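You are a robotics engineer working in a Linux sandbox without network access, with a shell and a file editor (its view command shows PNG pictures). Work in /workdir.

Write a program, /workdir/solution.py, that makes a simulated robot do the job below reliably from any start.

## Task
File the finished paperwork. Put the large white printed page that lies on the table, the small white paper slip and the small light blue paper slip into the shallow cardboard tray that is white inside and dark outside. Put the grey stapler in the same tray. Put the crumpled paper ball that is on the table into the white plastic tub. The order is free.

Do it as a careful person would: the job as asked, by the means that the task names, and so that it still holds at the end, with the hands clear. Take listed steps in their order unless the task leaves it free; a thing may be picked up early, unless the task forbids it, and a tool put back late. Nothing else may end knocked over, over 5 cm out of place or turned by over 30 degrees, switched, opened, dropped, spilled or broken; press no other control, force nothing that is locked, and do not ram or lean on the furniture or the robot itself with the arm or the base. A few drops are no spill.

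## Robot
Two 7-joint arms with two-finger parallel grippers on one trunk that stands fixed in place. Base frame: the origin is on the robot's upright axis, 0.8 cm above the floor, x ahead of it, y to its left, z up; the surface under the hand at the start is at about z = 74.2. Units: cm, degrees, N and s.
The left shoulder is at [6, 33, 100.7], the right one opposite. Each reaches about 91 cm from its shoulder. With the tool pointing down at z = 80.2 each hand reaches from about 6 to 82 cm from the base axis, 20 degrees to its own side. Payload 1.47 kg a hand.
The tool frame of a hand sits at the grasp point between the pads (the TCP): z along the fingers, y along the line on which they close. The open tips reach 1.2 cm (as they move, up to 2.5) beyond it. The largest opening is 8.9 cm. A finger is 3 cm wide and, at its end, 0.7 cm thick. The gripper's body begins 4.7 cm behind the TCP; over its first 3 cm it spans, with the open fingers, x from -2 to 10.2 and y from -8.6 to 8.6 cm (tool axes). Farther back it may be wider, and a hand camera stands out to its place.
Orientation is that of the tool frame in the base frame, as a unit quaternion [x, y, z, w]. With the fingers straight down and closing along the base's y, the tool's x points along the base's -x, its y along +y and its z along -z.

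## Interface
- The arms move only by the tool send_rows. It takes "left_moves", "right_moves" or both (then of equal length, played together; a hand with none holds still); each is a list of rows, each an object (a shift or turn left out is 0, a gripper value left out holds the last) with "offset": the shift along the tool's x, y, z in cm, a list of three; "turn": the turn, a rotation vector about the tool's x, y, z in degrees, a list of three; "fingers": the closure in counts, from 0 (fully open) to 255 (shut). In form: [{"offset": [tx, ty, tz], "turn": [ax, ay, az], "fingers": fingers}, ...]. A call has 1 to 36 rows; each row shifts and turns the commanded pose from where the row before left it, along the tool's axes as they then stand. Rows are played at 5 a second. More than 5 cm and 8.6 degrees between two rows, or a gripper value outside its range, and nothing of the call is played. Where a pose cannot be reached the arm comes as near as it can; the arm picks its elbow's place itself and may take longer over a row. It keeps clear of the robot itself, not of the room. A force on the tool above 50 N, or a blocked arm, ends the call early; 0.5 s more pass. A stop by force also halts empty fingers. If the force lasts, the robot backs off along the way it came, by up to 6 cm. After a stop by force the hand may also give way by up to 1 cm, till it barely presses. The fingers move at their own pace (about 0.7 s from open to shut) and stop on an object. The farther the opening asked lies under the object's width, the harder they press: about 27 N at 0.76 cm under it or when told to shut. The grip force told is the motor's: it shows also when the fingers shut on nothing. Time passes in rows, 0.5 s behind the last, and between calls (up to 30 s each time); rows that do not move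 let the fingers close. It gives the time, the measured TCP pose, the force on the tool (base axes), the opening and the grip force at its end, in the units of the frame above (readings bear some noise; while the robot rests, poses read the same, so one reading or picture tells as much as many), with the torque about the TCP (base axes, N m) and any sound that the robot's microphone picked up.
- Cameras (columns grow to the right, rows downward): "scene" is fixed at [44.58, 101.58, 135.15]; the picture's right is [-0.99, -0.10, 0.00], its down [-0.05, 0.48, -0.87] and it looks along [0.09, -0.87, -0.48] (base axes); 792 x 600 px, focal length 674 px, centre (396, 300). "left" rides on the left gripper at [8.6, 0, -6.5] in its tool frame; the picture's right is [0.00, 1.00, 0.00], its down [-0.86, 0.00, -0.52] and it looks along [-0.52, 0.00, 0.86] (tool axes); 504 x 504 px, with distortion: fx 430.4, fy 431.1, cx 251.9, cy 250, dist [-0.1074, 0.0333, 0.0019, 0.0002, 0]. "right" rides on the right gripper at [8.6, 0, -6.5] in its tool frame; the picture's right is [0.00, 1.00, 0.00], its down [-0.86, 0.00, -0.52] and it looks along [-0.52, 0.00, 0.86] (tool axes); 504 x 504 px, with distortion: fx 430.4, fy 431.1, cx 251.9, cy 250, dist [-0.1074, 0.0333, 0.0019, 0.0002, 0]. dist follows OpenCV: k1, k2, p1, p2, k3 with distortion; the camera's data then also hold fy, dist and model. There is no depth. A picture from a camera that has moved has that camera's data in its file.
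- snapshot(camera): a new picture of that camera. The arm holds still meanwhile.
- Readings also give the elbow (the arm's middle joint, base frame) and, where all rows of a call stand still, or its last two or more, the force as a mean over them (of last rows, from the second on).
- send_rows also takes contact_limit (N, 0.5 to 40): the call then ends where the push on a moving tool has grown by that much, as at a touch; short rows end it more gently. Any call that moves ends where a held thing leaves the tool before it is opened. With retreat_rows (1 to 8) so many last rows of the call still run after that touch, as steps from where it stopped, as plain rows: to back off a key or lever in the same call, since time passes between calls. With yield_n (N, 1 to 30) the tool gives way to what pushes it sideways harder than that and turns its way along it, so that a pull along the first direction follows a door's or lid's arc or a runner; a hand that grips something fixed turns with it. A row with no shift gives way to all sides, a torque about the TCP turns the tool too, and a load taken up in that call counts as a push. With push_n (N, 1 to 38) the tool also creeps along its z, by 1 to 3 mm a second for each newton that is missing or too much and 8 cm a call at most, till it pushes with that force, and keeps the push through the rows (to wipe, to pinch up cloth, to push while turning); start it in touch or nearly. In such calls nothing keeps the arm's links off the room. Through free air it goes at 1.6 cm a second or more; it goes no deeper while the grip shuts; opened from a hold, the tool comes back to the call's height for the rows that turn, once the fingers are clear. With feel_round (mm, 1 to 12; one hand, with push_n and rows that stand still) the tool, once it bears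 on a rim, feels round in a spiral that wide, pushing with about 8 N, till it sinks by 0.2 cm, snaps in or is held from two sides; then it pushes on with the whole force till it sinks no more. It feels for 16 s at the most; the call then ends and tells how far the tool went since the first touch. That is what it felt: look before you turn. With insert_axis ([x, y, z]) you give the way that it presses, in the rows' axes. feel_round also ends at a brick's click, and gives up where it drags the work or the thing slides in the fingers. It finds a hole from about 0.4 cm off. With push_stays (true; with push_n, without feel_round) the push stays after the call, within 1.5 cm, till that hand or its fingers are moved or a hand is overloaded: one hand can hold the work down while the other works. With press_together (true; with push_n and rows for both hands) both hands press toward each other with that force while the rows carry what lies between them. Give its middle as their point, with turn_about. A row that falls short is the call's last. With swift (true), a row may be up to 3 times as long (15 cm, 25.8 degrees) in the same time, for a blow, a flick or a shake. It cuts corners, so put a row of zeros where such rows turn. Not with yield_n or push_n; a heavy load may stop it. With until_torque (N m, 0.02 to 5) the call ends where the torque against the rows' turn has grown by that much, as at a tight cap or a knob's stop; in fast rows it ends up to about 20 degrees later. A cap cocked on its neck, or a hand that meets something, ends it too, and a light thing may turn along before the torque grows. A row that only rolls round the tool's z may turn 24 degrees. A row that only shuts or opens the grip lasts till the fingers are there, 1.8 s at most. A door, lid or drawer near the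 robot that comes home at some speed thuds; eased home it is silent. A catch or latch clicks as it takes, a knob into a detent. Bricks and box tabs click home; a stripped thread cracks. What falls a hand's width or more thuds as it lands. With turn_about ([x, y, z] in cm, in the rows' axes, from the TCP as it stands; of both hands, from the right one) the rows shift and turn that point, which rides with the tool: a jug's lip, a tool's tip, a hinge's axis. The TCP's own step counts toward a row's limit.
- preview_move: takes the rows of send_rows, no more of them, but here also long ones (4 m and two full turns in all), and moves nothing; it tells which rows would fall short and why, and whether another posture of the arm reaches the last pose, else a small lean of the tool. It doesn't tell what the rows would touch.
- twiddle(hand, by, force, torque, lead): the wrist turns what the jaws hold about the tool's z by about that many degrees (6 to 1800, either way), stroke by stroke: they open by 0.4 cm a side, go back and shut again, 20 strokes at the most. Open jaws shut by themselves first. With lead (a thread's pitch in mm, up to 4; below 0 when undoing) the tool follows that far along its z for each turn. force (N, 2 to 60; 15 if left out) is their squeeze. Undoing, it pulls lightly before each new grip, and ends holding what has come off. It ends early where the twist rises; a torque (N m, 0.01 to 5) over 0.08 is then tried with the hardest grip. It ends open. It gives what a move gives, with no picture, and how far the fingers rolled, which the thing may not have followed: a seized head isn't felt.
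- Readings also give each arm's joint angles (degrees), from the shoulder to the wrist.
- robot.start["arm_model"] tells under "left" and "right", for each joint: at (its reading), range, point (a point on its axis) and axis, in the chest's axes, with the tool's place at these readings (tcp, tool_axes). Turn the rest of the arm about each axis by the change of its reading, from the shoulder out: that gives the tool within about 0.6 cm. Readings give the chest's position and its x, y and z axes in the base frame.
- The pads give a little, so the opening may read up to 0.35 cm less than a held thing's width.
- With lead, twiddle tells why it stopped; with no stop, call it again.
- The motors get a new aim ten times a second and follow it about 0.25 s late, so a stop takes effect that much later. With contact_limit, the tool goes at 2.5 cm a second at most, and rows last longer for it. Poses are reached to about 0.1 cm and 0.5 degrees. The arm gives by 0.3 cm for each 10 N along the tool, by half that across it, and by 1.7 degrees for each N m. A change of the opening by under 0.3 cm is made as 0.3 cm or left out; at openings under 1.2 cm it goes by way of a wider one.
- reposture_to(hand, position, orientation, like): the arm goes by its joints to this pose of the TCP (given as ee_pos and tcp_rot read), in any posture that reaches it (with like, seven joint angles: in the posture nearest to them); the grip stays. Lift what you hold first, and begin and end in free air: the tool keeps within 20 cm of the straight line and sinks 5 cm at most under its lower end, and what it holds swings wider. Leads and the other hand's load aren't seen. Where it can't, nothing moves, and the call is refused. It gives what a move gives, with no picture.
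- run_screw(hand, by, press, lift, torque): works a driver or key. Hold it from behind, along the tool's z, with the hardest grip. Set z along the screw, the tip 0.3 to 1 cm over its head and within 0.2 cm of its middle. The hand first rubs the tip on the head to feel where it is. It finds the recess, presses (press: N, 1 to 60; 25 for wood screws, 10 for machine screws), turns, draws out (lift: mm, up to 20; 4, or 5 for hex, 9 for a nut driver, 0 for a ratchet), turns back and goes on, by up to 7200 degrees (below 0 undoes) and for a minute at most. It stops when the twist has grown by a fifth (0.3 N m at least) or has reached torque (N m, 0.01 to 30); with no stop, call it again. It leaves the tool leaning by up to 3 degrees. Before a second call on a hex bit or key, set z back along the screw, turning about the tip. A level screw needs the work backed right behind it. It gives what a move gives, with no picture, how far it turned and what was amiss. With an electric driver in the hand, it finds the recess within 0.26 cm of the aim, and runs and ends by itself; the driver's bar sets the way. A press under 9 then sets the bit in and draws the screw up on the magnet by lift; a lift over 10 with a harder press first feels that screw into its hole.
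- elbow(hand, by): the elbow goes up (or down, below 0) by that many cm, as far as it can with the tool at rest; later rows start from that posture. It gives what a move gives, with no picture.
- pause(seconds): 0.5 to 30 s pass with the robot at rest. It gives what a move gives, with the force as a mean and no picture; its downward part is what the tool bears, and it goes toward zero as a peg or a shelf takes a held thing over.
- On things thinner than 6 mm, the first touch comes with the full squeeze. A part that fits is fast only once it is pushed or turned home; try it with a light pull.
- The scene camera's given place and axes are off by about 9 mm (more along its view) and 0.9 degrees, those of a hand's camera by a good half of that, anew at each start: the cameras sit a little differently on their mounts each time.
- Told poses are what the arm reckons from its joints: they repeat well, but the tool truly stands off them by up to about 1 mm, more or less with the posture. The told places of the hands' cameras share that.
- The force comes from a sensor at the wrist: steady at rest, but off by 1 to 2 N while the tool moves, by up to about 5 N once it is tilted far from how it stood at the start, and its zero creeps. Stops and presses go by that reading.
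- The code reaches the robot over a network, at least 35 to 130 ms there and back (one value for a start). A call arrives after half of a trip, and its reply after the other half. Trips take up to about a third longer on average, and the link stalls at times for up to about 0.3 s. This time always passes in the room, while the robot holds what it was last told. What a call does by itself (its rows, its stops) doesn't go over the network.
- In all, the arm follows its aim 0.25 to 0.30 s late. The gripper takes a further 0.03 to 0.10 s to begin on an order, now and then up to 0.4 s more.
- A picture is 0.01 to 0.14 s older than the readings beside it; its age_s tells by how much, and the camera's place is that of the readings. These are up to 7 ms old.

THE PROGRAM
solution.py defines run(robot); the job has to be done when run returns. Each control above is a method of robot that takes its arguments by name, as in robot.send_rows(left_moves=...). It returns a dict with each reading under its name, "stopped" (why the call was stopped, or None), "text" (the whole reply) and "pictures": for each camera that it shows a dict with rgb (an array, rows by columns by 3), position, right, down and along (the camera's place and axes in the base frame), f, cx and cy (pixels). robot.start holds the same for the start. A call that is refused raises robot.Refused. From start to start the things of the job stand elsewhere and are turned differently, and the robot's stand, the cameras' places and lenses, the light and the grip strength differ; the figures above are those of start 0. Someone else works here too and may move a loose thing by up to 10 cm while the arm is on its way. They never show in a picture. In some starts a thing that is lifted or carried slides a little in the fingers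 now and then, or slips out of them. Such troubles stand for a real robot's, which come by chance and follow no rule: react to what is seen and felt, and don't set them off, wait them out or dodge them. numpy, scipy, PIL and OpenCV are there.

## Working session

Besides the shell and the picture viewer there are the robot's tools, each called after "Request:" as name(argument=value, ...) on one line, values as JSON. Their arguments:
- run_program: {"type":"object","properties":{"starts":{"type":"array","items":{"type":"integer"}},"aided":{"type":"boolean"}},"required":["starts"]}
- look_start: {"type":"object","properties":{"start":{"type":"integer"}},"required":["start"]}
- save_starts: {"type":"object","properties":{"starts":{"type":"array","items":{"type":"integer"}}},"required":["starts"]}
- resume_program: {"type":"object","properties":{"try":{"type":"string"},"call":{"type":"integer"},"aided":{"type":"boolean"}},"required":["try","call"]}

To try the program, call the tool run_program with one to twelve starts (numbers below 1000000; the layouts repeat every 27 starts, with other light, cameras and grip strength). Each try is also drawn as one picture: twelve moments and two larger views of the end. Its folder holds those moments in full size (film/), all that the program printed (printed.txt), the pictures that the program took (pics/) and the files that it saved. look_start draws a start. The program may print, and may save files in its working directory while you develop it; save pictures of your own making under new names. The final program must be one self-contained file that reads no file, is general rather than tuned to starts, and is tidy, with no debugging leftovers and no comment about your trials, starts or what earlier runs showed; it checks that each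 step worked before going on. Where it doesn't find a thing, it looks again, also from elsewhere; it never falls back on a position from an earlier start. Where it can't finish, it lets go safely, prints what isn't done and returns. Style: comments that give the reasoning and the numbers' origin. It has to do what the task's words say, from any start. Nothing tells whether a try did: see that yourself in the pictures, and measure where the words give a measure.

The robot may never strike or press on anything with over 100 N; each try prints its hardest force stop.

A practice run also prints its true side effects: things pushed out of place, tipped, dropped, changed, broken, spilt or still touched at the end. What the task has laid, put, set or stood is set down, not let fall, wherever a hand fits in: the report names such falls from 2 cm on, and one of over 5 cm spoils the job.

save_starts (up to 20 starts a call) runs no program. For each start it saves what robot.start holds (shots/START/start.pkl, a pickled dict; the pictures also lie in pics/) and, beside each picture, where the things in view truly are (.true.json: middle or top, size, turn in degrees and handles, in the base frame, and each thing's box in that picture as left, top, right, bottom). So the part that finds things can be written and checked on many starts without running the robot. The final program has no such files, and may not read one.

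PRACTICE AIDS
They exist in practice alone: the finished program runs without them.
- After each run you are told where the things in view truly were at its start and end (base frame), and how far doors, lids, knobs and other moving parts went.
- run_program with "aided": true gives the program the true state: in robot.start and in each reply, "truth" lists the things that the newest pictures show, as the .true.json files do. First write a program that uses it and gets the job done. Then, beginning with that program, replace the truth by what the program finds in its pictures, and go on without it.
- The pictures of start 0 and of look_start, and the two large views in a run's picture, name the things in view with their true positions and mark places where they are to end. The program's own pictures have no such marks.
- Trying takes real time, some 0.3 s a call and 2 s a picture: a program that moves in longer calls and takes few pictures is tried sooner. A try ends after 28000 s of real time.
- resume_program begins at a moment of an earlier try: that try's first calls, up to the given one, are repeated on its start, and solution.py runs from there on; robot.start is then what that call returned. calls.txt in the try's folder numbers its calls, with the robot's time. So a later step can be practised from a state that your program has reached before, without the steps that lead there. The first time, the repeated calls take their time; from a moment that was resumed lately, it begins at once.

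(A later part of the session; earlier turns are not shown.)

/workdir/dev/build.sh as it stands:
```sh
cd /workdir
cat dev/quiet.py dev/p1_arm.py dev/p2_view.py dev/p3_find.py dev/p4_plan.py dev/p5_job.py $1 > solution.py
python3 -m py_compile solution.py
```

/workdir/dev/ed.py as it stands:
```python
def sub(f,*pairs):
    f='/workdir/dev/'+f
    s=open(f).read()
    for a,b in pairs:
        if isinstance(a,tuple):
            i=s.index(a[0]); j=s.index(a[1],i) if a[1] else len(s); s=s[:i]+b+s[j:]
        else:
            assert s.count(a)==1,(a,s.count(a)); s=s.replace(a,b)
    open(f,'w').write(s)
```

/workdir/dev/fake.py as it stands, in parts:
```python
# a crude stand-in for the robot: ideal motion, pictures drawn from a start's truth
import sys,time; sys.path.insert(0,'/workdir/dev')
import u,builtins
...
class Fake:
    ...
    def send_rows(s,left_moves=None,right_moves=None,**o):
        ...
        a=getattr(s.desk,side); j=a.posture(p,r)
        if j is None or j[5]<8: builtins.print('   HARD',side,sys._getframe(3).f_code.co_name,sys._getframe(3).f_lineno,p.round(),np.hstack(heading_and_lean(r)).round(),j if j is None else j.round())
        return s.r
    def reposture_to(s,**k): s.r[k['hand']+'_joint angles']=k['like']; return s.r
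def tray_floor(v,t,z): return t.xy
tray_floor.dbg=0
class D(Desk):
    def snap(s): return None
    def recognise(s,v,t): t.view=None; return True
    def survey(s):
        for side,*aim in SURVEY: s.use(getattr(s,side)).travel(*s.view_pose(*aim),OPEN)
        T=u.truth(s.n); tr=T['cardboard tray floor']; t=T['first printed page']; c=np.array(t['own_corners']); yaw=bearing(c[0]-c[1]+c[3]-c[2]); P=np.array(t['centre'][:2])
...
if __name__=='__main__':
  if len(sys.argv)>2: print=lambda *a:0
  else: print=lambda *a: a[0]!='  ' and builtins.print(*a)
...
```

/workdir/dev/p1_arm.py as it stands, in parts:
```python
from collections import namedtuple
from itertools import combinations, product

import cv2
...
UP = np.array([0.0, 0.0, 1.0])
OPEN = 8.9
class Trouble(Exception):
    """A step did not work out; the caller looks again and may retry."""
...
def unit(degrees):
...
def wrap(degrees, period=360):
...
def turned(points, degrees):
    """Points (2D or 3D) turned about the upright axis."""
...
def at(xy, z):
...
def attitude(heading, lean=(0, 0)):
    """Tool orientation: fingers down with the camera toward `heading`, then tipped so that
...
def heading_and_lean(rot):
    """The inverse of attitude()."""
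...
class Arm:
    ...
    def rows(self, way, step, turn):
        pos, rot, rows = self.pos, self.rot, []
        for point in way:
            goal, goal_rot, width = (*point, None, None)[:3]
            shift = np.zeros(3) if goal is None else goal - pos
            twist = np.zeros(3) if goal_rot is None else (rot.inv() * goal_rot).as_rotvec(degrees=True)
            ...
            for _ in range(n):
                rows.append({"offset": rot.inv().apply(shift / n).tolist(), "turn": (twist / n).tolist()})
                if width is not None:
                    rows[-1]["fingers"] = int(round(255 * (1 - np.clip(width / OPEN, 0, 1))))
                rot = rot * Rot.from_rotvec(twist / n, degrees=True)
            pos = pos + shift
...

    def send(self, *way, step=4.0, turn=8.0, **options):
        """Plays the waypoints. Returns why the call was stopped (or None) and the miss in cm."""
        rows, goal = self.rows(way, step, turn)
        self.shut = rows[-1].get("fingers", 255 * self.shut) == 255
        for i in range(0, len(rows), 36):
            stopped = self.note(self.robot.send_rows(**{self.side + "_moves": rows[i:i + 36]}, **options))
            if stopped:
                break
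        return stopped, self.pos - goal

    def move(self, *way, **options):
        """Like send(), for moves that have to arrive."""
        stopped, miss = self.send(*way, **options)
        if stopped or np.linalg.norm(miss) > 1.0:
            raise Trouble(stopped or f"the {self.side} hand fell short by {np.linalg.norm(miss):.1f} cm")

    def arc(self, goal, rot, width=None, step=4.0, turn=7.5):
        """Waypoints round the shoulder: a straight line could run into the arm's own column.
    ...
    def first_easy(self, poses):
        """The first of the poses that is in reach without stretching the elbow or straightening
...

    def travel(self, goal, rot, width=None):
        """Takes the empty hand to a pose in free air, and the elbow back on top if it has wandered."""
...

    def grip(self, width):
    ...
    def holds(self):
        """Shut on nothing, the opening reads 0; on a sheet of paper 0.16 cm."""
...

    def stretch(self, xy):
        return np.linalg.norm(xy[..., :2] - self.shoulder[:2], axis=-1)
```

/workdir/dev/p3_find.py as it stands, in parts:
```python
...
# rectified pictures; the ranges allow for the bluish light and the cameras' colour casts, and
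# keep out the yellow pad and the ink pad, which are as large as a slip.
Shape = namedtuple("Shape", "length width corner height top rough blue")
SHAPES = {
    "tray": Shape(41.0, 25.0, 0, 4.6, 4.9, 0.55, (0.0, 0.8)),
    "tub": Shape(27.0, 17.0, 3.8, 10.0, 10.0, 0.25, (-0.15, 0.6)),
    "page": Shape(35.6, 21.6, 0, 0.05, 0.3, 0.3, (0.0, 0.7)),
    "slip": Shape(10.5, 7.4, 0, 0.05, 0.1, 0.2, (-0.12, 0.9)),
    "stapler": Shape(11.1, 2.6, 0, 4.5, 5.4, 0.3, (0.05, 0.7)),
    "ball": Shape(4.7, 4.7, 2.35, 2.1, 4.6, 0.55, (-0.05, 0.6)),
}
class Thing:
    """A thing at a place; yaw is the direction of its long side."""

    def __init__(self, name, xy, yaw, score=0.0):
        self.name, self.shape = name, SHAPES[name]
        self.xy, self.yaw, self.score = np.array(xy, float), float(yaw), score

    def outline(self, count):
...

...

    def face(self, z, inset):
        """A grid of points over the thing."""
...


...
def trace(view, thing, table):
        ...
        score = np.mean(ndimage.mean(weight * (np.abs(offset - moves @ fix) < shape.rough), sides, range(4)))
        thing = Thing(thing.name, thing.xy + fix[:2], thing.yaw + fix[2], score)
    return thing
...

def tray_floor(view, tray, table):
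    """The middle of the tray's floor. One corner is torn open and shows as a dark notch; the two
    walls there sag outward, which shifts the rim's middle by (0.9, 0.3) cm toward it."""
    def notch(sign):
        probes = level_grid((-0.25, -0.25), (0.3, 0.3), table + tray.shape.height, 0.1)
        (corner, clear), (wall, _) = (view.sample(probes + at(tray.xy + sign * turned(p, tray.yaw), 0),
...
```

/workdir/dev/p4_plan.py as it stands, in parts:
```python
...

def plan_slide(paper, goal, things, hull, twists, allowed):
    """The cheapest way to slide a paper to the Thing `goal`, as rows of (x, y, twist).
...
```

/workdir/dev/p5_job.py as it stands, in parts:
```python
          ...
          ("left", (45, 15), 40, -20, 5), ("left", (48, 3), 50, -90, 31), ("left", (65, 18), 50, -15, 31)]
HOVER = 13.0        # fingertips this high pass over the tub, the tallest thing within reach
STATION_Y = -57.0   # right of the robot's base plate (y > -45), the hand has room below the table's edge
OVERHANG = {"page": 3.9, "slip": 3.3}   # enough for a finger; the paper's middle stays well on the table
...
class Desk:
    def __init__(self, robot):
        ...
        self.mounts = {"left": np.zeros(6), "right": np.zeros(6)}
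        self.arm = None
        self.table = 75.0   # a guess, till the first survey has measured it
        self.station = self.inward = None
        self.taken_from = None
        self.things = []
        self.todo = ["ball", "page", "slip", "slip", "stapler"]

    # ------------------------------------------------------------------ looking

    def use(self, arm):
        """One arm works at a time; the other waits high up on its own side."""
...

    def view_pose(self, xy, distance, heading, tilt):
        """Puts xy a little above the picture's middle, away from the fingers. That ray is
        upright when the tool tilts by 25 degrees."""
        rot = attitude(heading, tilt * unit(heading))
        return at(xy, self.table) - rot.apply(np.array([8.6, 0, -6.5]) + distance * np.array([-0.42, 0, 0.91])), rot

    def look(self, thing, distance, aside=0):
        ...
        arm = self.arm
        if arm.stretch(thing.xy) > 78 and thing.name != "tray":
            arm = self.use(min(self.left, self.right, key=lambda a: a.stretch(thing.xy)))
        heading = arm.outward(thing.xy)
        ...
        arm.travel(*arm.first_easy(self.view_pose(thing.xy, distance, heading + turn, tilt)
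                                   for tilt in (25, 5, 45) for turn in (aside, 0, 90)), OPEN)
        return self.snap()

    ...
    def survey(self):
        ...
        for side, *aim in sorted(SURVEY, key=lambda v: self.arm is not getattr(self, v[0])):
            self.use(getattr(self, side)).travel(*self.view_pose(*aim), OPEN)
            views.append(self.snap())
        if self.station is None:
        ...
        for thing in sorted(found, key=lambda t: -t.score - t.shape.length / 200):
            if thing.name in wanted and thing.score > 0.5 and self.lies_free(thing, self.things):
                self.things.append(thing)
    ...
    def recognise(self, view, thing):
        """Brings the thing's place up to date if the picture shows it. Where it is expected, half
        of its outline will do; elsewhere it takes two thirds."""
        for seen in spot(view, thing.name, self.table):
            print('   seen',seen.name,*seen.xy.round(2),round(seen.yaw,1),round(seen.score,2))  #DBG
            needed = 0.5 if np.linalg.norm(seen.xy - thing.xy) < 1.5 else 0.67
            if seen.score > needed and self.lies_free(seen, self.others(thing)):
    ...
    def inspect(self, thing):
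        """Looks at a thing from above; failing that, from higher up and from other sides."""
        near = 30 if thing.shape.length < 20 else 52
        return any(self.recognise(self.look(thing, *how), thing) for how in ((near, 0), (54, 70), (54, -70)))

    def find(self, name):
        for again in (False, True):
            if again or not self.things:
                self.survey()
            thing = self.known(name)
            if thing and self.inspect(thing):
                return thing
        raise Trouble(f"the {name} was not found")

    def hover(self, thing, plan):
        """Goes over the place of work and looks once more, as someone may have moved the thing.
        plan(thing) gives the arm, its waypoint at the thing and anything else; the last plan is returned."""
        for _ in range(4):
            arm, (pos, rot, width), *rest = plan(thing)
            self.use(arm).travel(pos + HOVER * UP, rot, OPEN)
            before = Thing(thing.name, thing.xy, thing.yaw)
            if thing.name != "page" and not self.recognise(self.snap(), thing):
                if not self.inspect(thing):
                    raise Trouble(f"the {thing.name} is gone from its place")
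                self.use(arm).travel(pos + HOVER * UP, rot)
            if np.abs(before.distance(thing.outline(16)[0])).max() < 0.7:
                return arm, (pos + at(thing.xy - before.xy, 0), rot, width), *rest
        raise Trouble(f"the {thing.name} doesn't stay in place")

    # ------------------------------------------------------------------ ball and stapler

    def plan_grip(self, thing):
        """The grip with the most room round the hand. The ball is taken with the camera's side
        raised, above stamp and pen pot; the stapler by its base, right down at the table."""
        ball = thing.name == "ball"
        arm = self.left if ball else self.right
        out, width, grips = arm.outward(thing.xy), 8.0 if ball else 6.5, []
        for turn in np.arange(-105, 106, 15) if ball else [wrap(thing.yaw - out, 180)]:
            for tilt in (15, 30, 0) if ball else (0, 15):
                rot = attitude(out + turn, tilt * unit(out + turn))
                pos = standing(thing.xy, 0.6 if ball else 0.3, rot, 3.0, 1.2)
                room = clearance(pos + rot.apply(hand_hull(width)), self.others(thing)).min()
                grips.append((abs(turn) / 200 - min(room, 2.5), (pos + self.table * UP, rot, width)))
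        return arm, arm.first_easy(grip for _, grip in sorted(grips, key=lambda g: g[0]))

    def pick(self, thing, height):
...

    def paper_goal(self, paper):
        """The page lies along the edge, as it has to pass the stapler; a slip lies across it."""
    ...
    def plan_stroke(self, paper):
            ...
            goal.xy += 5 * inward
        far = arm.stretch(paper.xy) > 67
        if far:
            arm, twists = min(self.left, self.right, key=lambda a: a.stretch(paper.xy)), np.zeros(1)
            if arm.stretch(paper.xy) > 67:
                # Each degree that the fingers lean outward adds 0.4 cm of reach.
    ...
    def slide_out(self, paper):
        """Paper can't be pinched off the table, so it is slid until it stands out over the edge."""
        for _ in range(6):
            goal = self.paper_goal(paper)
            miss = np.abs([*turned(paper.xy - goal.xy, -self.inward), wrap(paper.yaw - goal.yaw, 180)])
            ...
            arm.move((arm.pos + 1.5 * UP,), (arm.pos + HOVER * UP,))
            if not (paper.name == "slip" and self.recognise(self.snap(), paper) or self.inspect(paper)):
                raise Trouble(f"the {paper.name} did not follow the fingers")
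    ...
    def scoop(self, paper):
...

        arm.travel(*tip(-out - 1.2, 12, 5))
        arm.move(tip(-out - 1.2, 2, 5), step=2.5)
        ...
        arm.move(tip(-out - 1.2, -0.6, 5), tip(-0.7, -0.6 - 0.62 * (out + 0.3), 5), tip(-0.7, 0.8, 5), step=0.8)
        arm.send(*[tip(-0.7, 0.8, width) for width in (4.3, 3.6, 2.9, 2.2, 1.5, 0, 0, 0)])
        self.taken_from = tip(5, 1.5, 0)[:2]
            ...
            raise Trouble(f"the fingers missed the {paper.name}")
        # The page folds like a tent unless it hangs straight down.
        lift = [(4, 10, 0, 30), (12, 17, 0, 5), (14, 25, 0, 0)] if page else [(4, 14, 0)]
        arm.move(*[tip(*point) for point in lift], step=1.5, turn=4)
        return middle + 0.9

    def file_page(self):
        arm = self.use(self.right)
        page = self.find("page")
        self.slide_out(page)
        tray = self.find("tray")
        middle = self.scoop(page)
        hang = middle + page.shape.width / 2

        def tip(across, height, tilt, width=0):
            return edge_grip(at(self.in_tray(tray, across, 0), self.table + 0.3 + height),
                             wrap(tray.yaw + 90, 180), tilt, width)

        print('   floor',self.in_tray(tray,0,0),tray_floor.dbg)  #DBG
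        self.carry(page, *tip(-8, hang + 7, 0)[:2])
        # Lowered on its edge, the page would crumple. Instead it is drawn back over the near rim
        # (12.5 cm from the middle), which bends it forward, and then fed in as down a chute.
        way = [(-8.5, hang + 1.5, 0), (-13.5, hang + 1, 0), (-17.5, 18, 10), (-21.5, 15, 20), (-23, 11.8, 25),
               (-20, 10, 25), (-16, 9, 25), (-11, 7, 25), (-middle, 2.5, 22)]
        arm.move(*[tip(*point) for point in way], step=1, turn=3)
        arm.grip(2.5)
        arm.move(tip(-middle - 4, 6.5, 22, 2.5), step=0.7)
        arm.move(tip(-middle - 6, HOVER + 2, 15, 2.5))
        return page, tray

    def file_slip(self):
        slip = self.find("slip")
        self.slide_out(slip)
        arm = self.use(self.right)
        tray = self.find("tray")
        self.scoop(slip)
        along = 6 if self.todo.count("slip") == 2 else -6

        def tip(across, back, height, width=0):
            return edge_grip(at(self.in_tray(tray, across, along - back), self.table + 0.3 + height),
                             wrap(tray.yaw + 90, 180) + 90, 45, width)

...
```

View /tmp/m.png

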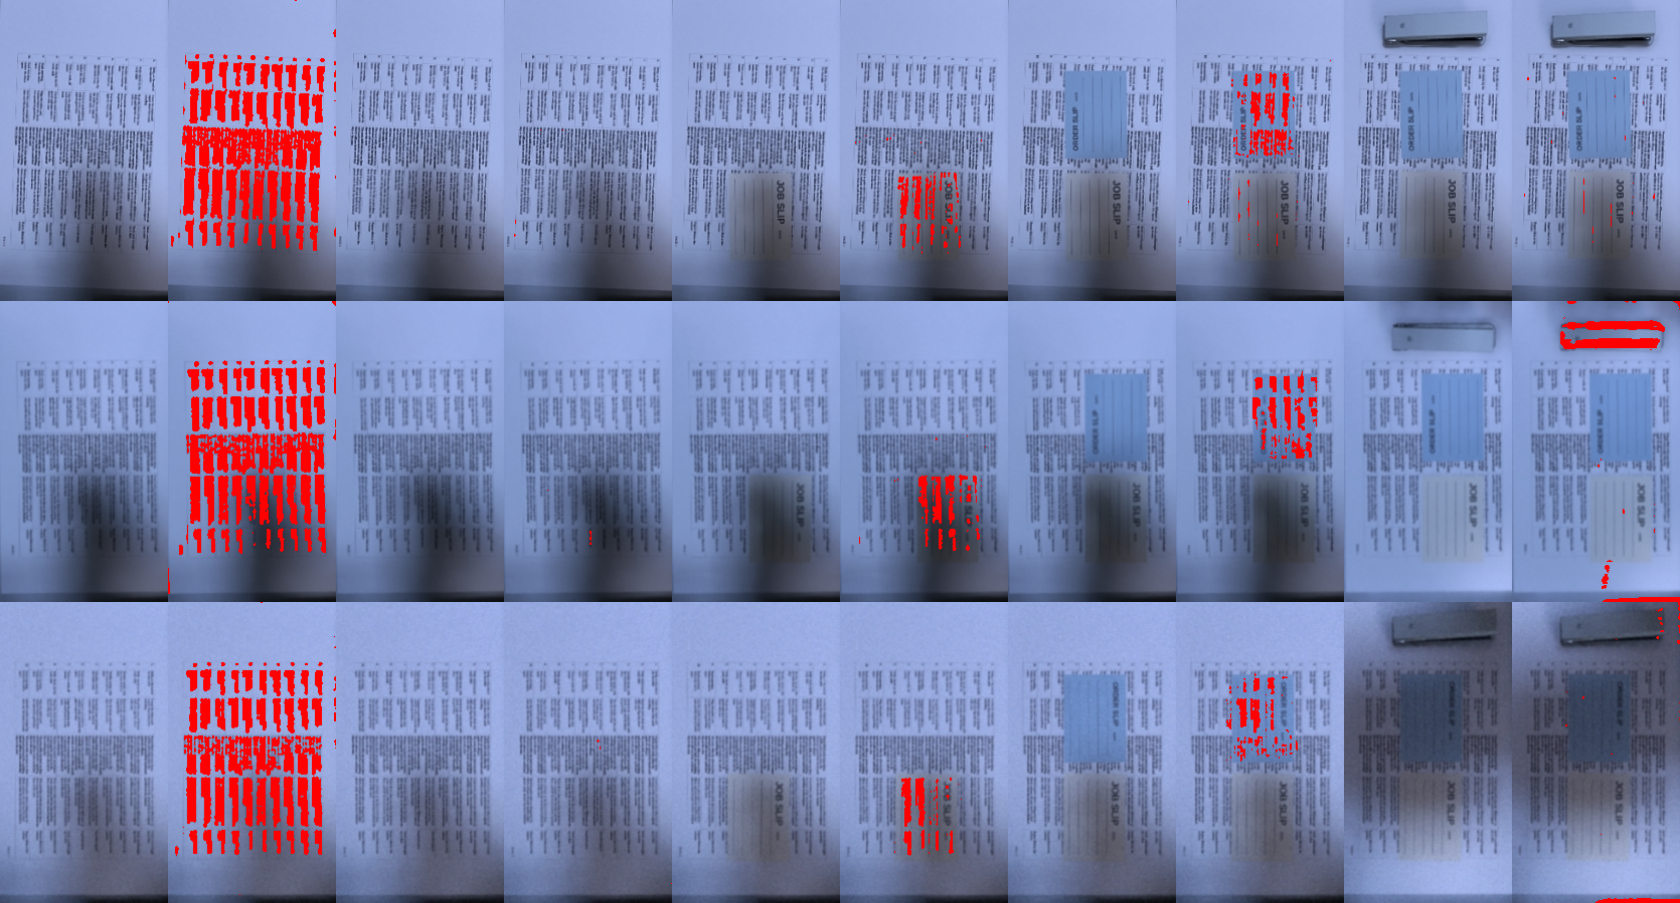

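```bash
cd /workdir/dev && cat > /tmp/e1.py <<'EOF'
import sys; sys.path.insert(0,'/workdir/dev')
from ed import sub
sub('p1_arm.py',
('from collections import namedtuple\n','from collections import namedtuple\nfrom copy import copy\n'),
('''        self.shut = rows[-1].get("fingers", 255 * self.shut) == 255
''','''        if "fingers" in rows[-1]:
            self.shut = rows[-1]["fingers"] == 255
'''),
('''        pos, rot, rows = self.pos, self.rot, []
        for point in way:
            goal, goal_rot, width = (*point, None, None)[:3]
''','''        pos, rot, fingers, rows = self.pos, self.rot, {}, []
        for point in way:
            goal, goal_rot, width = (*point, None, None)[:3]
            if width is not None:
                fingers = {"fingers": int(round(255 * (1 - np.clip(width / OPEN, 0, 1))))}
'''),
('''                rows.append({"offset": rot.inv().apply(shift / n).tolist(), "turn": (twist / n).tolist()})
                if width is not None:
                    rows[-1]["fingers"] = int(round(255 * (1 - np.clip(width / OPEN, 0, 1))))
''','''                rows.append({"offset": rot.inv().apply(shift / n).tolist(), "turn": (twist / n).tolist(), **fingers})
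'''),
('''        stopped, miss = self.send(*way, **options)
        if stopped or''','''        stopped, miss = self.send(*way, **options)
        if self.shut and not self.holds():
            raise Trouble("it slipped out of the fingers")
        if stopped or'''),
(('    def travel(self','        if stopped:\n            raise Trouble(stopped)'),'''    def travel(self, goal, rot):
        """Takes the hand to a pose in free air: gently with a load; otherwise it opens on the way,
        and the elbow goes back on top if it has wandered."""
        if self.shut:
            return self.move(*self.arc(goal, rot, step=2.5, turn=5))
        stopped, miss = self.send(*self.arc(goal, rot, OPEN))
'''))
sub('p3_find.py',
('''# keep out the yellow pad and the ink pad, which are as large as a slip.
Shape = namedtuple("Shape", "length width corner height top rough blue")''',
'''# keep out the yellow pad and the ink pad, which are as large as a slip. Last comes the share of
# the outline that has to show: a small one is more easily matched by chance (a pen, a screw head).
Shape = namedtuple("Shape", "length width corner height top rough blue sure")'''),
('(0.0, 0.8))','(0.0, 0.8), 0.52)'),('(-0.15, 0.6))','(-0.15, 0.6), 0.55)'),('(0.0, 0.7))','(0.0, 0.7), 0.55)'),
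('(-0.12, 0.9))','(-0.12, 0.9), 0.62)'),('(0.05, 0.7))','(0.05, 0.7), 0.76)'),('(-0.05, 0.6))','(-0.05, 0.6), 0.68)'),
('''    """A thing at a place; yaw is the direction of its long side."""

    def __init__(self, name, xy, yaw, score=0.0):
        self.name, self.shape = name, SHAPES[name]
        self.xy, self.yaw, self.score = np.array(xy, float), float(yaw), score
''','''    """A thing at a place; yaw is the direction of its long side, view the picture that showed it."""

    def __init__(self, name, xy, yaw, score=0.0, view=None):
        self.name, self.shape, self.large = name, SHAPES[name], SHAPES[name].length > 20
        self.xy, self.yaw, self.score, self.view = np.array(xy, float), float(yaw), score, view
'''),
('''    def face(self, z, inset):''','''    def mismatch(self, other):
        """The widest gap between the two outlines."""
        return np.abs(self.distance(other.outline(16)[0])).max()

    def face(self, z, inset):'''),
('thing.yaw + fix[2], score)','thing.yaw + fix[2], score, view)'),
('def tray_floor(view, tray, table):','''def changed_area(before, after, table):
    """How many square cm of a container's floor differ between two looks. Only thin dark marks
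    count (print, creases, outlines), as the broad shadows of the arms come and go."""
    def marks(box):
        box = Thing(box.name, box.xy, after.yaw + wrap(box.yaw - after.yaw, 180), view=box.view)
        light, = box.view.sample(box.face(table + 0.4, 2.8), box.view.light)
        return cv2.morphologyEx(cv2.GaussianBlur(light, (0, 0), 0.8), cv2.MORPH_BLACKHAT, np.ones((11, 11)))

    # A mark may be 0.4 cm off, and 40 % stronger with the picture's sharpness.
    a, b, play = marks(before), marks(after), np.ones((7, 7))
    return np.sum(np.maximum(a - 1.4 * cv2.dilate(b, play), b - 1.4 * cv2.dilate(a, play)) > 0.04) * 0.12 ** 2


def tray_floor(tray, table):'''),
('''    def notch(sign):
        probes''','''    def notch(sign, view=tray.view):
        probes'''))
sub('p4_plan.py',
('def plan_slide(','''def fits_in(box, points):
    """Whether points (z counted from the table) are all above a container's rim or well within it."""
    return np.all((points[:, 2] > box.shape.top + 0.4) | (box.distance(points) < -1.3))


def plan_slide('''))
sub('p5_job.py',
('HOVER = 13.0 ','''# An idle hand waits high up on its own side, and watches the other's half of the desk from there.
WATCH = {"left": ((52, -17), 83, 96, -29), "right": ((45, 26), 78, -90, -27)}
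HOVER = 13.0 '''),
('''        self.arm = None
''','''        self.arm = self.idle = None
'''),
('        self.taken_from = None\n','        self.load = self.way_back = None\n'),
(('    def use(self, arm):','    def view_pose('),'''    def park(self, arm):
        arm.travel(*self.view_pose(*WATCH[arm.side]))

    def use(self, arm):
        """One arm works at a time."""
        if arm is not self.arm:
            other = self.left if arm is self.right else self.right
            self.park(other)
            self.arm, self.idle = arm, other
        return arm

    def snap(self, arm):
        return View(self.robot.snapshot(camera=arm.side)["pictures"][arm.side], self.mounts[arm.side])

'''),
('''thing.name != "tray":
''','''thing.name != "tray" and not arm.shut:
'''),
('''for turn in (aside, 0, 90)), OPEN)
        return self.snap()''','''for turn in (aside, 0, 90)))
        return self.snap(arm)'''),
('''*aim), OPEN)
            views.append(self.snap())''','''*aim))
            views.append(self.snap(self.arm))'''),
('thing.score > 0.5 and self.lies_free','thing.score > thing.shape.sure and self.lies_free'),
('of its outline will do; elsewhere it takes two thirds."""','of its outline will do."""'),
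('< 1.5 else 0.67','< 1.5 else thing.shape.sure'),
('near = 30 if thing.shape.length < 20 else 52','near = 52 if thing.large else 30'),
(('    def find(self, name):','    def paper_goal('),'''    def find(self, name):
        for again in (False, True):
            if again:
                self.survey()
            thing = self.known(name)
            if thing and self.inspect(thing):
                return thing
        raise Trouble(f"the {name} was not found")

    def glance(self, thing):
        """A look without moving. What is too large for the camera over it, the idle hand sees,
        if only well enough to tell whether it is in place."""
        if not thing.large:
            return self.recognise(self.snap(self.arm), thing)
        seen = trace(self.snap(self.idle), thing, self.table)
        print('   watch',thing.name,round(seen.score,2),round(seen.mismatch(thing),2),*(seen.xy-thing.xy).round(2))  #DBG
        return seen.score > 0.52 and seen.mismatch(thing) < 1.0

    def hover(self, thing, plan, height=HOVER):
        """Goes over the place of work and looks once more, as someone may have moved the thing.
        plan(thing) gives the arm, its waypoint at the thing and anything else; the last plan is returned."""
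        for _ in range(4):
            arm, (pos, rot, width), *rest = plan(thing)
            self.use(arm).travel(pos + height * UP, rot)
            before = copy(thing)
            if not self.glance(thing):
                if not self.inspect(thing):
                    raise Trouble(f"the {thing.name} is gone from its place")
                if before.mismatch(thing) < 0.7:
                    self.use(arm).travel(pos + height * UP, rot)
            if before.mismatch(thing) < 0.7:
                return arm, (pos + at(thing.xy - before.xy, 0), rot, width), *rest
        raise Trouble(f"the {thing.name} doesn't stay in place")

    # ------------------------------------------------------------------ ball and stapler

    def pick(self, thing, arm, tilts, height):
        """Takes it with the grip that has the most room round the hand: the ball from any side, the
        stapler across its base, right down at the table. Returns the pose of the grip."""
        def plan(thing):
            ball, out, grips = thing.name == "ball", arm.outward(thing.xy), []
            turns, width, z = (range(-105, 106, 15), 8.0, 0.6) if ball else ([wrap(thing.yaw - out, 180)], 6.5, 0.3)
            for turn, tilt in product(turns, tilts):
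                rot = attitude(out + turn, tilt * unit(out + turn))
                pos = standing(thing.xy, z, rot, 3.0, 1.2)
                room = clearance(pos + rot.apply(hand_hull(width)), self.others(thing)).min()
                grips.append((abs(turn) / 200 - min(room, 2.5), (pos + self.table * UP, rot, width)))
            return arm, arm.first_easy(grip for _, grip in sorted(grips, key=lambda g: g[0]))

        _, (pos, rot, width) = self.hover(thing, plan)
        arm.move((pos + 6.5 * UP, rot, width), step=2)
        arm.move((pos,), step=0.5, contact_limit=6)
        self.load, self.way_back = thing, [(pos + height * UP, rot), (pos, rot)]
        arm.grip(0)
        if not 2 < arm.width < 6:
            raise Trouble("the fingers missed it")
        arm.move((pos + UP,), (pos + height * UP,), step=1.5)
        return pos, rot

    def set_down(self, pos):
        """The descent ends at a touch, in case the thing has slid down in the fingers."""
        arm = self.arm
        arm.send((pos,), step=0.4, contact_limit=5)
        if arm.pos[2] > pos[2] + 2:
            raise Trouble("it could not be lowered to its place")
        arm.grip(arm.width + 1.6)
        arm.move((at(pos, self.table + HOVER + 3),), step=1.5)

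    def bin_ball(self, ball, tub):
        def plan(tub):
            """The hand fits in the tub with the jaws along it, and a little back from the middle
            for the camera's sake; leaning raises the camera, but lowers the box opposite it."""
            headings = sorted((tub.yaw + 90, tub.yaw - 90), key=lambda h: abs(wrap(h - self.left.outward(tub.xy))))
            poses = []
            for (tilt, back), heading in product(((8, 1.8), (0, 3.3)), headings):
                rot = attitude(heading, tilt * unit(heading))
                poses.append((standing(tub.xy - back * unit(heading), self.table + 1.1, rot, 3.0, 1.2), rot, 0))
            return self.left, self.left.first_easy(poses)

        # With its side raised, the camera stays above stamp and pen pot.
        self.pick(ball, self.left, (15, 30, 0), HOVER)
        self.set_down(self.hover(tub, plan)[1][0])

    def take_stapler(self, stapler, place):
        """Returns the function that gives the waypoint for setting it down at a place, lengthwise
        from the table's edge. To stand level at a far place, it is taken with the hand leaning."""
        tilt = self.right.lean_for(place)
        pos, rot = self.pick(stapler, self.right, (tilt, tilt + 15), STAPLER_LIFT)
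        turn = wrap(self.inward - stapler.yaw, 180)
        offset = turned(pos - at(stapler.xy, 0), turn)
        return lambda xy, rise: (at(xy, rise) + offset, Rot.from_euler("z", turn, degrees=True) * rot, 0)

    def in_tray(self, tray, across, along):
        """A place in the tray; `across` counts away from the robot, `along` to its left."""
        return tray_floor(tray, self.table) + turned([across, along], wrap(tray.yaw + 90, 180))

    def file_stapler(self, stapler, tray):
        """It goes to the tray's right end, beside the slips; floor and page are 0.45 cm thick."""
        def plan(tray):
            return self.right, self.right.first_easy(stand(self.in_tray(tray, across, -13), 0.45)
                                                     for across in (-1, -3, -4.5))

        stand = self.take_stapler(stapler, self.in_tray(tray, -4.5, -13))
        self.set_down(self.hover(tray, plan, STAPLER_LIFT)[1][0])

    def clear_lane(self, paper):
        """Papers are slid along the table's edge; a stapler in that lane is first set farther in."""
        stapler, inward = self.known("stapler"), unit(self.inward)
        if not stapler or not self.inspect(stapler):
            return
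        lane = 2 * (self.paper_goal(paper).xy - self.station) @ inward + OVERHANG[paper.name]
        if ((stapler.outline(24)[0] - self.station) @ inward).min() < max(lane, 14):
            places = [self.station + turned([26, along], self.inward) for along in (0, -5, -10)]
            place = max(places, key=lambda xy: min(10, *(t.distance(xy) for t in self.others(stapler))))
            pos, rot, _ = self.take_stapler(stapler, place)(place, 0)
            self.right.travel(pos + STAPLER_LIFT * UP, rot)
            self.set_down(pos)
            stapler.xy, stapler.yaw = place, self.inward

    # ------------------------------------------------------------------ paper

'''),
('''STATION_Y = ''','''STAPLER_LIFT = 7.5  # enough for the tray's rim
STATION_Y = '''),
('''        far = arm.stretch(paper.xy) > 67
''','''        far = arm.lean_for(paper.xy) > 0
'''),
(('            if arm.stretch(paper.xy) > 67:','        rot = attitude(heading, tilt * unit(heading))\n        hand ='),'''            if arm.lean_for(paper.xy):
                heading, tilt = arm.outward(paper.xy), arm.lean_for(paper.xy)
'''),
('''out over the edge."""
        for _ in range(6):''','''out over the edge."""
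        self.clear_lane(paper)
        for _ in range(6):'''),
('self.recognise(self.snap(), paper) or','self.glance(paper) or'),
(('        arm.send(*[tip(-0.7, 0.8, width) for',None),'''        # The page folds like a tent unless it hangs straight down.
        lift = [tip(4, 10, 0, 30), tip(12, 17, 0, 5), tip(14, 25, 0, 0)] if page else [tip(4, 14, 0)]
        self.load, self.way_back = paper, lift[::-1] + [tip(1, 1.5, 0)]
        arm.send(*[tip(-0.7, 0.8, width) for width in (4.3, 3.6, 2.9, 2.2, 1.5, 0, 0, 0)])
        if not arm.holds():
            raise Trouble("the fingers missed it")
        arm.move(*lift, step=1.5, turn=4)
        return middle + 0.9

    def file_page(self, page, tray):
        def tip(across, height, tilt, width=0):
            return edge_grip(at(self.in_tray(tray, across, 0), self.table + 0.3 + height),
                             wrap(tray.yaw + 90, 180), tilt, width)

        self.slide_out(page)
        middle = self.scoop(page)
        hang = middle + page.shape.width / 2
        arm, _ = self.hover(tray, lambda _: (self.right, tip(-8, hang, 0)), 7)
        print('   floor',self.in_tray(tray,0,0),tray_floor.dbg)  #DBG
        # Lowered on its edge, the page would crumple. Instead it is drawn back over the near rim
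        # (12.5 cm from the middle), which bends it forward, and then fed in as down a chute.
        way = [(-8.5, hang + 1.5, 0), (-13.5, hang + 1, 0), (-17.5, 18, 10), (-21.5, 15, 20), (-23, 11.8, 25),
               (-20, 10, 25), (-16, 9, 25), (-11, 7, 25), (-middle, 2.5, 22)]
        arm.move(*[tip(*point) for point in way], step=1, turn=3)
        arm.grip(2.5)
        arm.move(tip(-middle - 4, 6.5, 22, 2.5), step=0.7)
        arm.move(tip(-middle - 6, HOVER + 2, 15, 2.5))

    def file_slip(self, slip, tray):
        """The slips go one behind the other. The hand leans along the tray, or more across it
        where it would not reach otherwise."""
        def tip(across, direction, back, height, width=0):
            direction += wrap(tray.yaw + 90, 180)
            xy = self.in_tray(tray, across, 6 if self.todo.count("slip") == 2 else -6) - back * unit(direction)
            return edge_grip(at(xy, self.table + 0.3 + height), direction, 45, width)

        def plan(tray):
            ways = []
            for way in ((0, 90), (-2.5, 90), (-5, 90), (-3.5, 60), (-1, 30)):
                pos, rot, width = tip(*way, 0, 1.6, 2.0)
                if fits_in(tray, pos - self.table * UP + rot.apply(hand_hull(width))):
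                    ways.append((*tip(*way, -2, 5), way))
            *waypoint, way = self.right.first_easy(ways)
            return self.right, waypoint, way

        self.slide_out(slip)
        self.scoop(slip)
        arm, waypoint, way = self.hover(tray, plan, 9)
        arm.move(waypoint, tip(*way, 0, 1.6), step=1)
        arm.grip(2.0)
        arm.move(tip(*way, 4, 4.5, 2.0), step=0.7)
        arm.move(tip(*way, 6, HOVER + 2, 2.0))

    # ------------------------------------------------------------------ the whole

    def let_go(self):
        """After trouble: what is held goes back to where it came from, and the hand rises clear."""
        arm = self.arm
        if arm.holds():
            pos, rot = self.way_back[0][:2]
            arm.send((at(arm.pos, max(arm.pos[2], pos[2])),), step=1.5)
            arm.send(*arm.arc(pos, rot, step=2.5, turn=5))
            arm.send(*self.way_back, step=0.5, turn=4, contact_limit=5)
        if arm.shut:
            self.load.xy = arm.pos[:2]   # where to look for it first
        arm.grip(arm.width + 1.6)
        arm.send((arm.pos - arm.rot.apply(5 * UP),), step=1)
        arm.send((at(arm.pos, max(arm.pos[2], self.table + HOVER + 3)),))

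    def attempt(self, name, step):
        """Runs a step and gives its result, or None after trouble."""
        try:
            return step()
        except (Trouble, self.robot.Refused) as trouble:
            print(f"Trouble with the {name}: {trouble}")
            self.let_go()

    def put_away(self, name):
        """Tries till a look into the container shows something new. After trouble that is looked
        for, too: what slips from the fingers may well land inside."""
        home, arm = ("tub", self.left) if name == "ball" else ("tray", self.right)
        step = {"ball": self.bin_ball, "page": self.file_page, "slip": self.file_slip, "stapler": self.file_stapler}

        def look_inside():
            self.use(arm)
            self.contents[home] = copy(self.find(home))
            return self.contents[home]

        if not self.things:
            self.survey()
        before = self.contents.get(home) or look_inside()
        for _ in range(3):
            print('=====',name)  #DBG
            self.attempt(name, lambda: step[name](self.find(name), self.known(home) or self.find(home)))
            # A slip, the ball or the stapler marks 10 to 25 square cm, the page's print 190; noise under 2.
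            area = changed_area(before, look_inside(), self.table)
            print('   changed',area)  #DBG
            if area > (80 if name == "page" else 4.5):
                self.things = self.others(self.load)
                return self.todo.remove(name)

    def work(self):
        # A second round, as what hid a thing or stood in its way may be gone by then.
        for _ in range(2):
            for name in list(self.todo):
                self.attempt(name, lambda: self.put_away(name))
        self.attempt("hand", lambda: self.park(self.arm))
        print("Not put away: " + ", ".join(self.todo) if self.todo else "All is put away.")


def run(robot):
    Desk(robot).work()
'''))
sub('p1_arm.py',
('''    def stretch(self, xy):''','''    def lean_for(self, xy):
        """Upright, the hand works up to 67 cm from the shoulder; each degree that the fingers
        lean outward adds 0.4 cm."""
        return float(np.clip((self.stretch(xy) - 67) / 0.4, 0, 45))

    def stretch(self, xy):'''))
sub('fake.py',
('def tray_floor(v,t,z): return t.xy','def tray_floor(t,z): return t.xy\ndef changed_area(*a): return 999'),
('    def snap(s): return None','    def snap(s,a): return None\n    def glance(s,t): return True'),
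('*aim),OPEN)','*aim))'),
("print=lambda *a:0","print=lambda *a: str(a[0])[:3] in('Tro','Not') and builtins.print(*a)"),
("if j is None or j[5]<8:","if (j is None or j[5]<8) and np.linalg.norm(heading_and_lean(r)[1])<57:"))
EOF
python3 /tmp/e1.py && sh build.sh && (python3 fake.py 0 1 2 3 4 5 6 7 8 & python3 fake.py 9 10 11 12 13 14 15 16 17 & python3 fake.py 18 19 20 21 22 23 24 25 26; wait); nproc
```

```text
2Traceback (most recent call last):
  File "/workdir/dev/fake.py", line 38, in <module>
    try: d.work()
         ~~~~~~^^
  File "<string>", line 979, in work
  File "<string>", line 946, in attempt
  File "<string>", line 979, in <lambda>
  File "<string>", line 964, in put_away
AttributeError: 'D' object has no attribute 'contents'
Traceback (most recent call last):
  File "/workdir/dev/fake.py", line 38, in <module>
    try: d.work()
         ~~~~~~^^
  File "<string>", line 979, in work
  File "<string>", line 946, in attempt
  File "<string>", line 979, in <lambda>
  File "<string>", line 964, in put_away
AttributeError: 'D' object has no attribute 'contents'
Traceback (most recent call last):
  File "/workdir/dev/fake.py", line 38, in <module>
    try: d.work()
         ~~~~~~^^
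  File "<string>", line 979, in work
  File "<string>", line 946, in attempt
  File "<string>", line 979, in <lambda>
  File "<string>", line 964, in put_away
AttributeError: 'D' object has no attribute 'contents'
```

```bash
cd /workdir/dev && python3 - <<'EOF'
from ed import sub
sub('p5_job.py',("        self.things = []\n","        self.things = []\n        self.contents = {}   # the last look into each container\n"))
EOF
sh build.sh && (python3 fake.py 0 1 2 3 4 5 6 7 8 9 10 11 12 13 > /tmp/a & python3 fake.py  14 15 16 17 18 19 20 21 22 23 24 25 26 > /tmp/b; wait); cat /tmp/a /tmp/b | cut -c1-200 | head -70
```

```text
Traceback (most recent call last):
  File "/workdir/dev/fake.py", line 38, in <module>
    try: d.work()
         ~~~~~~^^
  File "<string>", line 980, in work
  File "<string>", line 947, in attempt
  File "<string>", line 980, in <lambda>
  File "<string>", line 968, in put_away
  File "<string>", line 947, in attempt
  File "<string>", line 968, in <lambda>
  File "<string>", line 890, in file_page
  File "<string>", line 871, in scoop
TypeError: Arm.travel() takes 3 positional arguments but 4 were given
Traceback (most recent call last):
  File "/workdir/dev/fake.py", line 38, in <module>
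    try: d.work()
         ~~~~~~^^
  File "<string>", line 980, in work
  File "<string>", line 947, in attempt
  File "<string>", line 980, in <lambda>
  File "<string>", line 968, in put_away
  File "<string>", line 947, in attempt
  File "<string>", line 968, in <lambda>
  File "<string>", line 890, in file_page
  File "<string>", line 871, in scoop
TypeError: Arm.travel() takes 3 positional arguments but 4 were given
```

```bash
cd /workdir/dev && python3 - <<'EOF'
from ed import sub
sub('p5_job.py',("arm.travel(*tip(-out - 1.2, 12, 5))","arm.travel(*tip(-out - 1.2, 12, 5)[:2])"))
EOF
sh build.sh && (python3 fake.py 0 1 2 3 4 5 6 7 8 9 10 11 12 13 > /tmp/a & python3 fake.py  14 15 16 17 18 19 20 21 22 23 24 25 26 > /tmp/b; wait); cat /tmp/a /tmp/b | cut -c1-200 | head -70
```

```text
0 121 1303 4
1 119 1299 4
   HARD right file_page 898 [ 59. -30.  80.] [-95.  22.  -2.] [  1.  19.  -0. 134. -22.   6. 117.]
   HARD right file_page 899 [ 59. -30.  80.] [-95.  22.  -2.] [  1.  19.  -0. 134. -22.   6. 117.]
2 118 1223 4
3 121 1304 4
4 119 1276 4
5 117 1191 3
6 123 1369 3
7 119 1306 4
8 123 1386 4
9 121 1322 4
10 121 1349 4
11 119 1286 4
12 121 1322 4
13 123 1349 3
14 123 1392 3
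   HARD right file_page 898 [ 54. -24.  80.] [-97.  22.  -3.] [  7.  14.  -0. 139. -43.   8. 146.]
   HARD right file_page 899 [ 54. -24.  80.] [-97.  22.  -3.] [  7.  14.  -0. 139. -43.   8. 146.]
15 120 1273 4
16 122 1357 4
17 121 1278 4
   HARD right file_page 898 [ 55. -23.  80.] [-86.  22.   2.] [  9.  14.   0. 140. -22.   5. 116.]
   HARD right file_page 899 [ 55. -23.  80.] [-86.  22.   2.] [  9.  14.   0. 140. -22.   5. 116.]
18 120 1273 4
19 122 1332 4
20 122 1349 3
21 120 1290 4
22 121 1300 4
   HARD right file_page 898 [ 60. -36.  81.] [-94.  22.  -2.] [ -3.  18.  -0. 133.  -2.   8.  92.]
   HARD right file_page 899 [ 60. -36.  81.] [-94.  22.  -2.] [ -3.  18.  -0. 133.  -2.   8.  92.]
23 112 1150 3
24 122 1337 3
25 113 1181 3
26 120 1301 4
```

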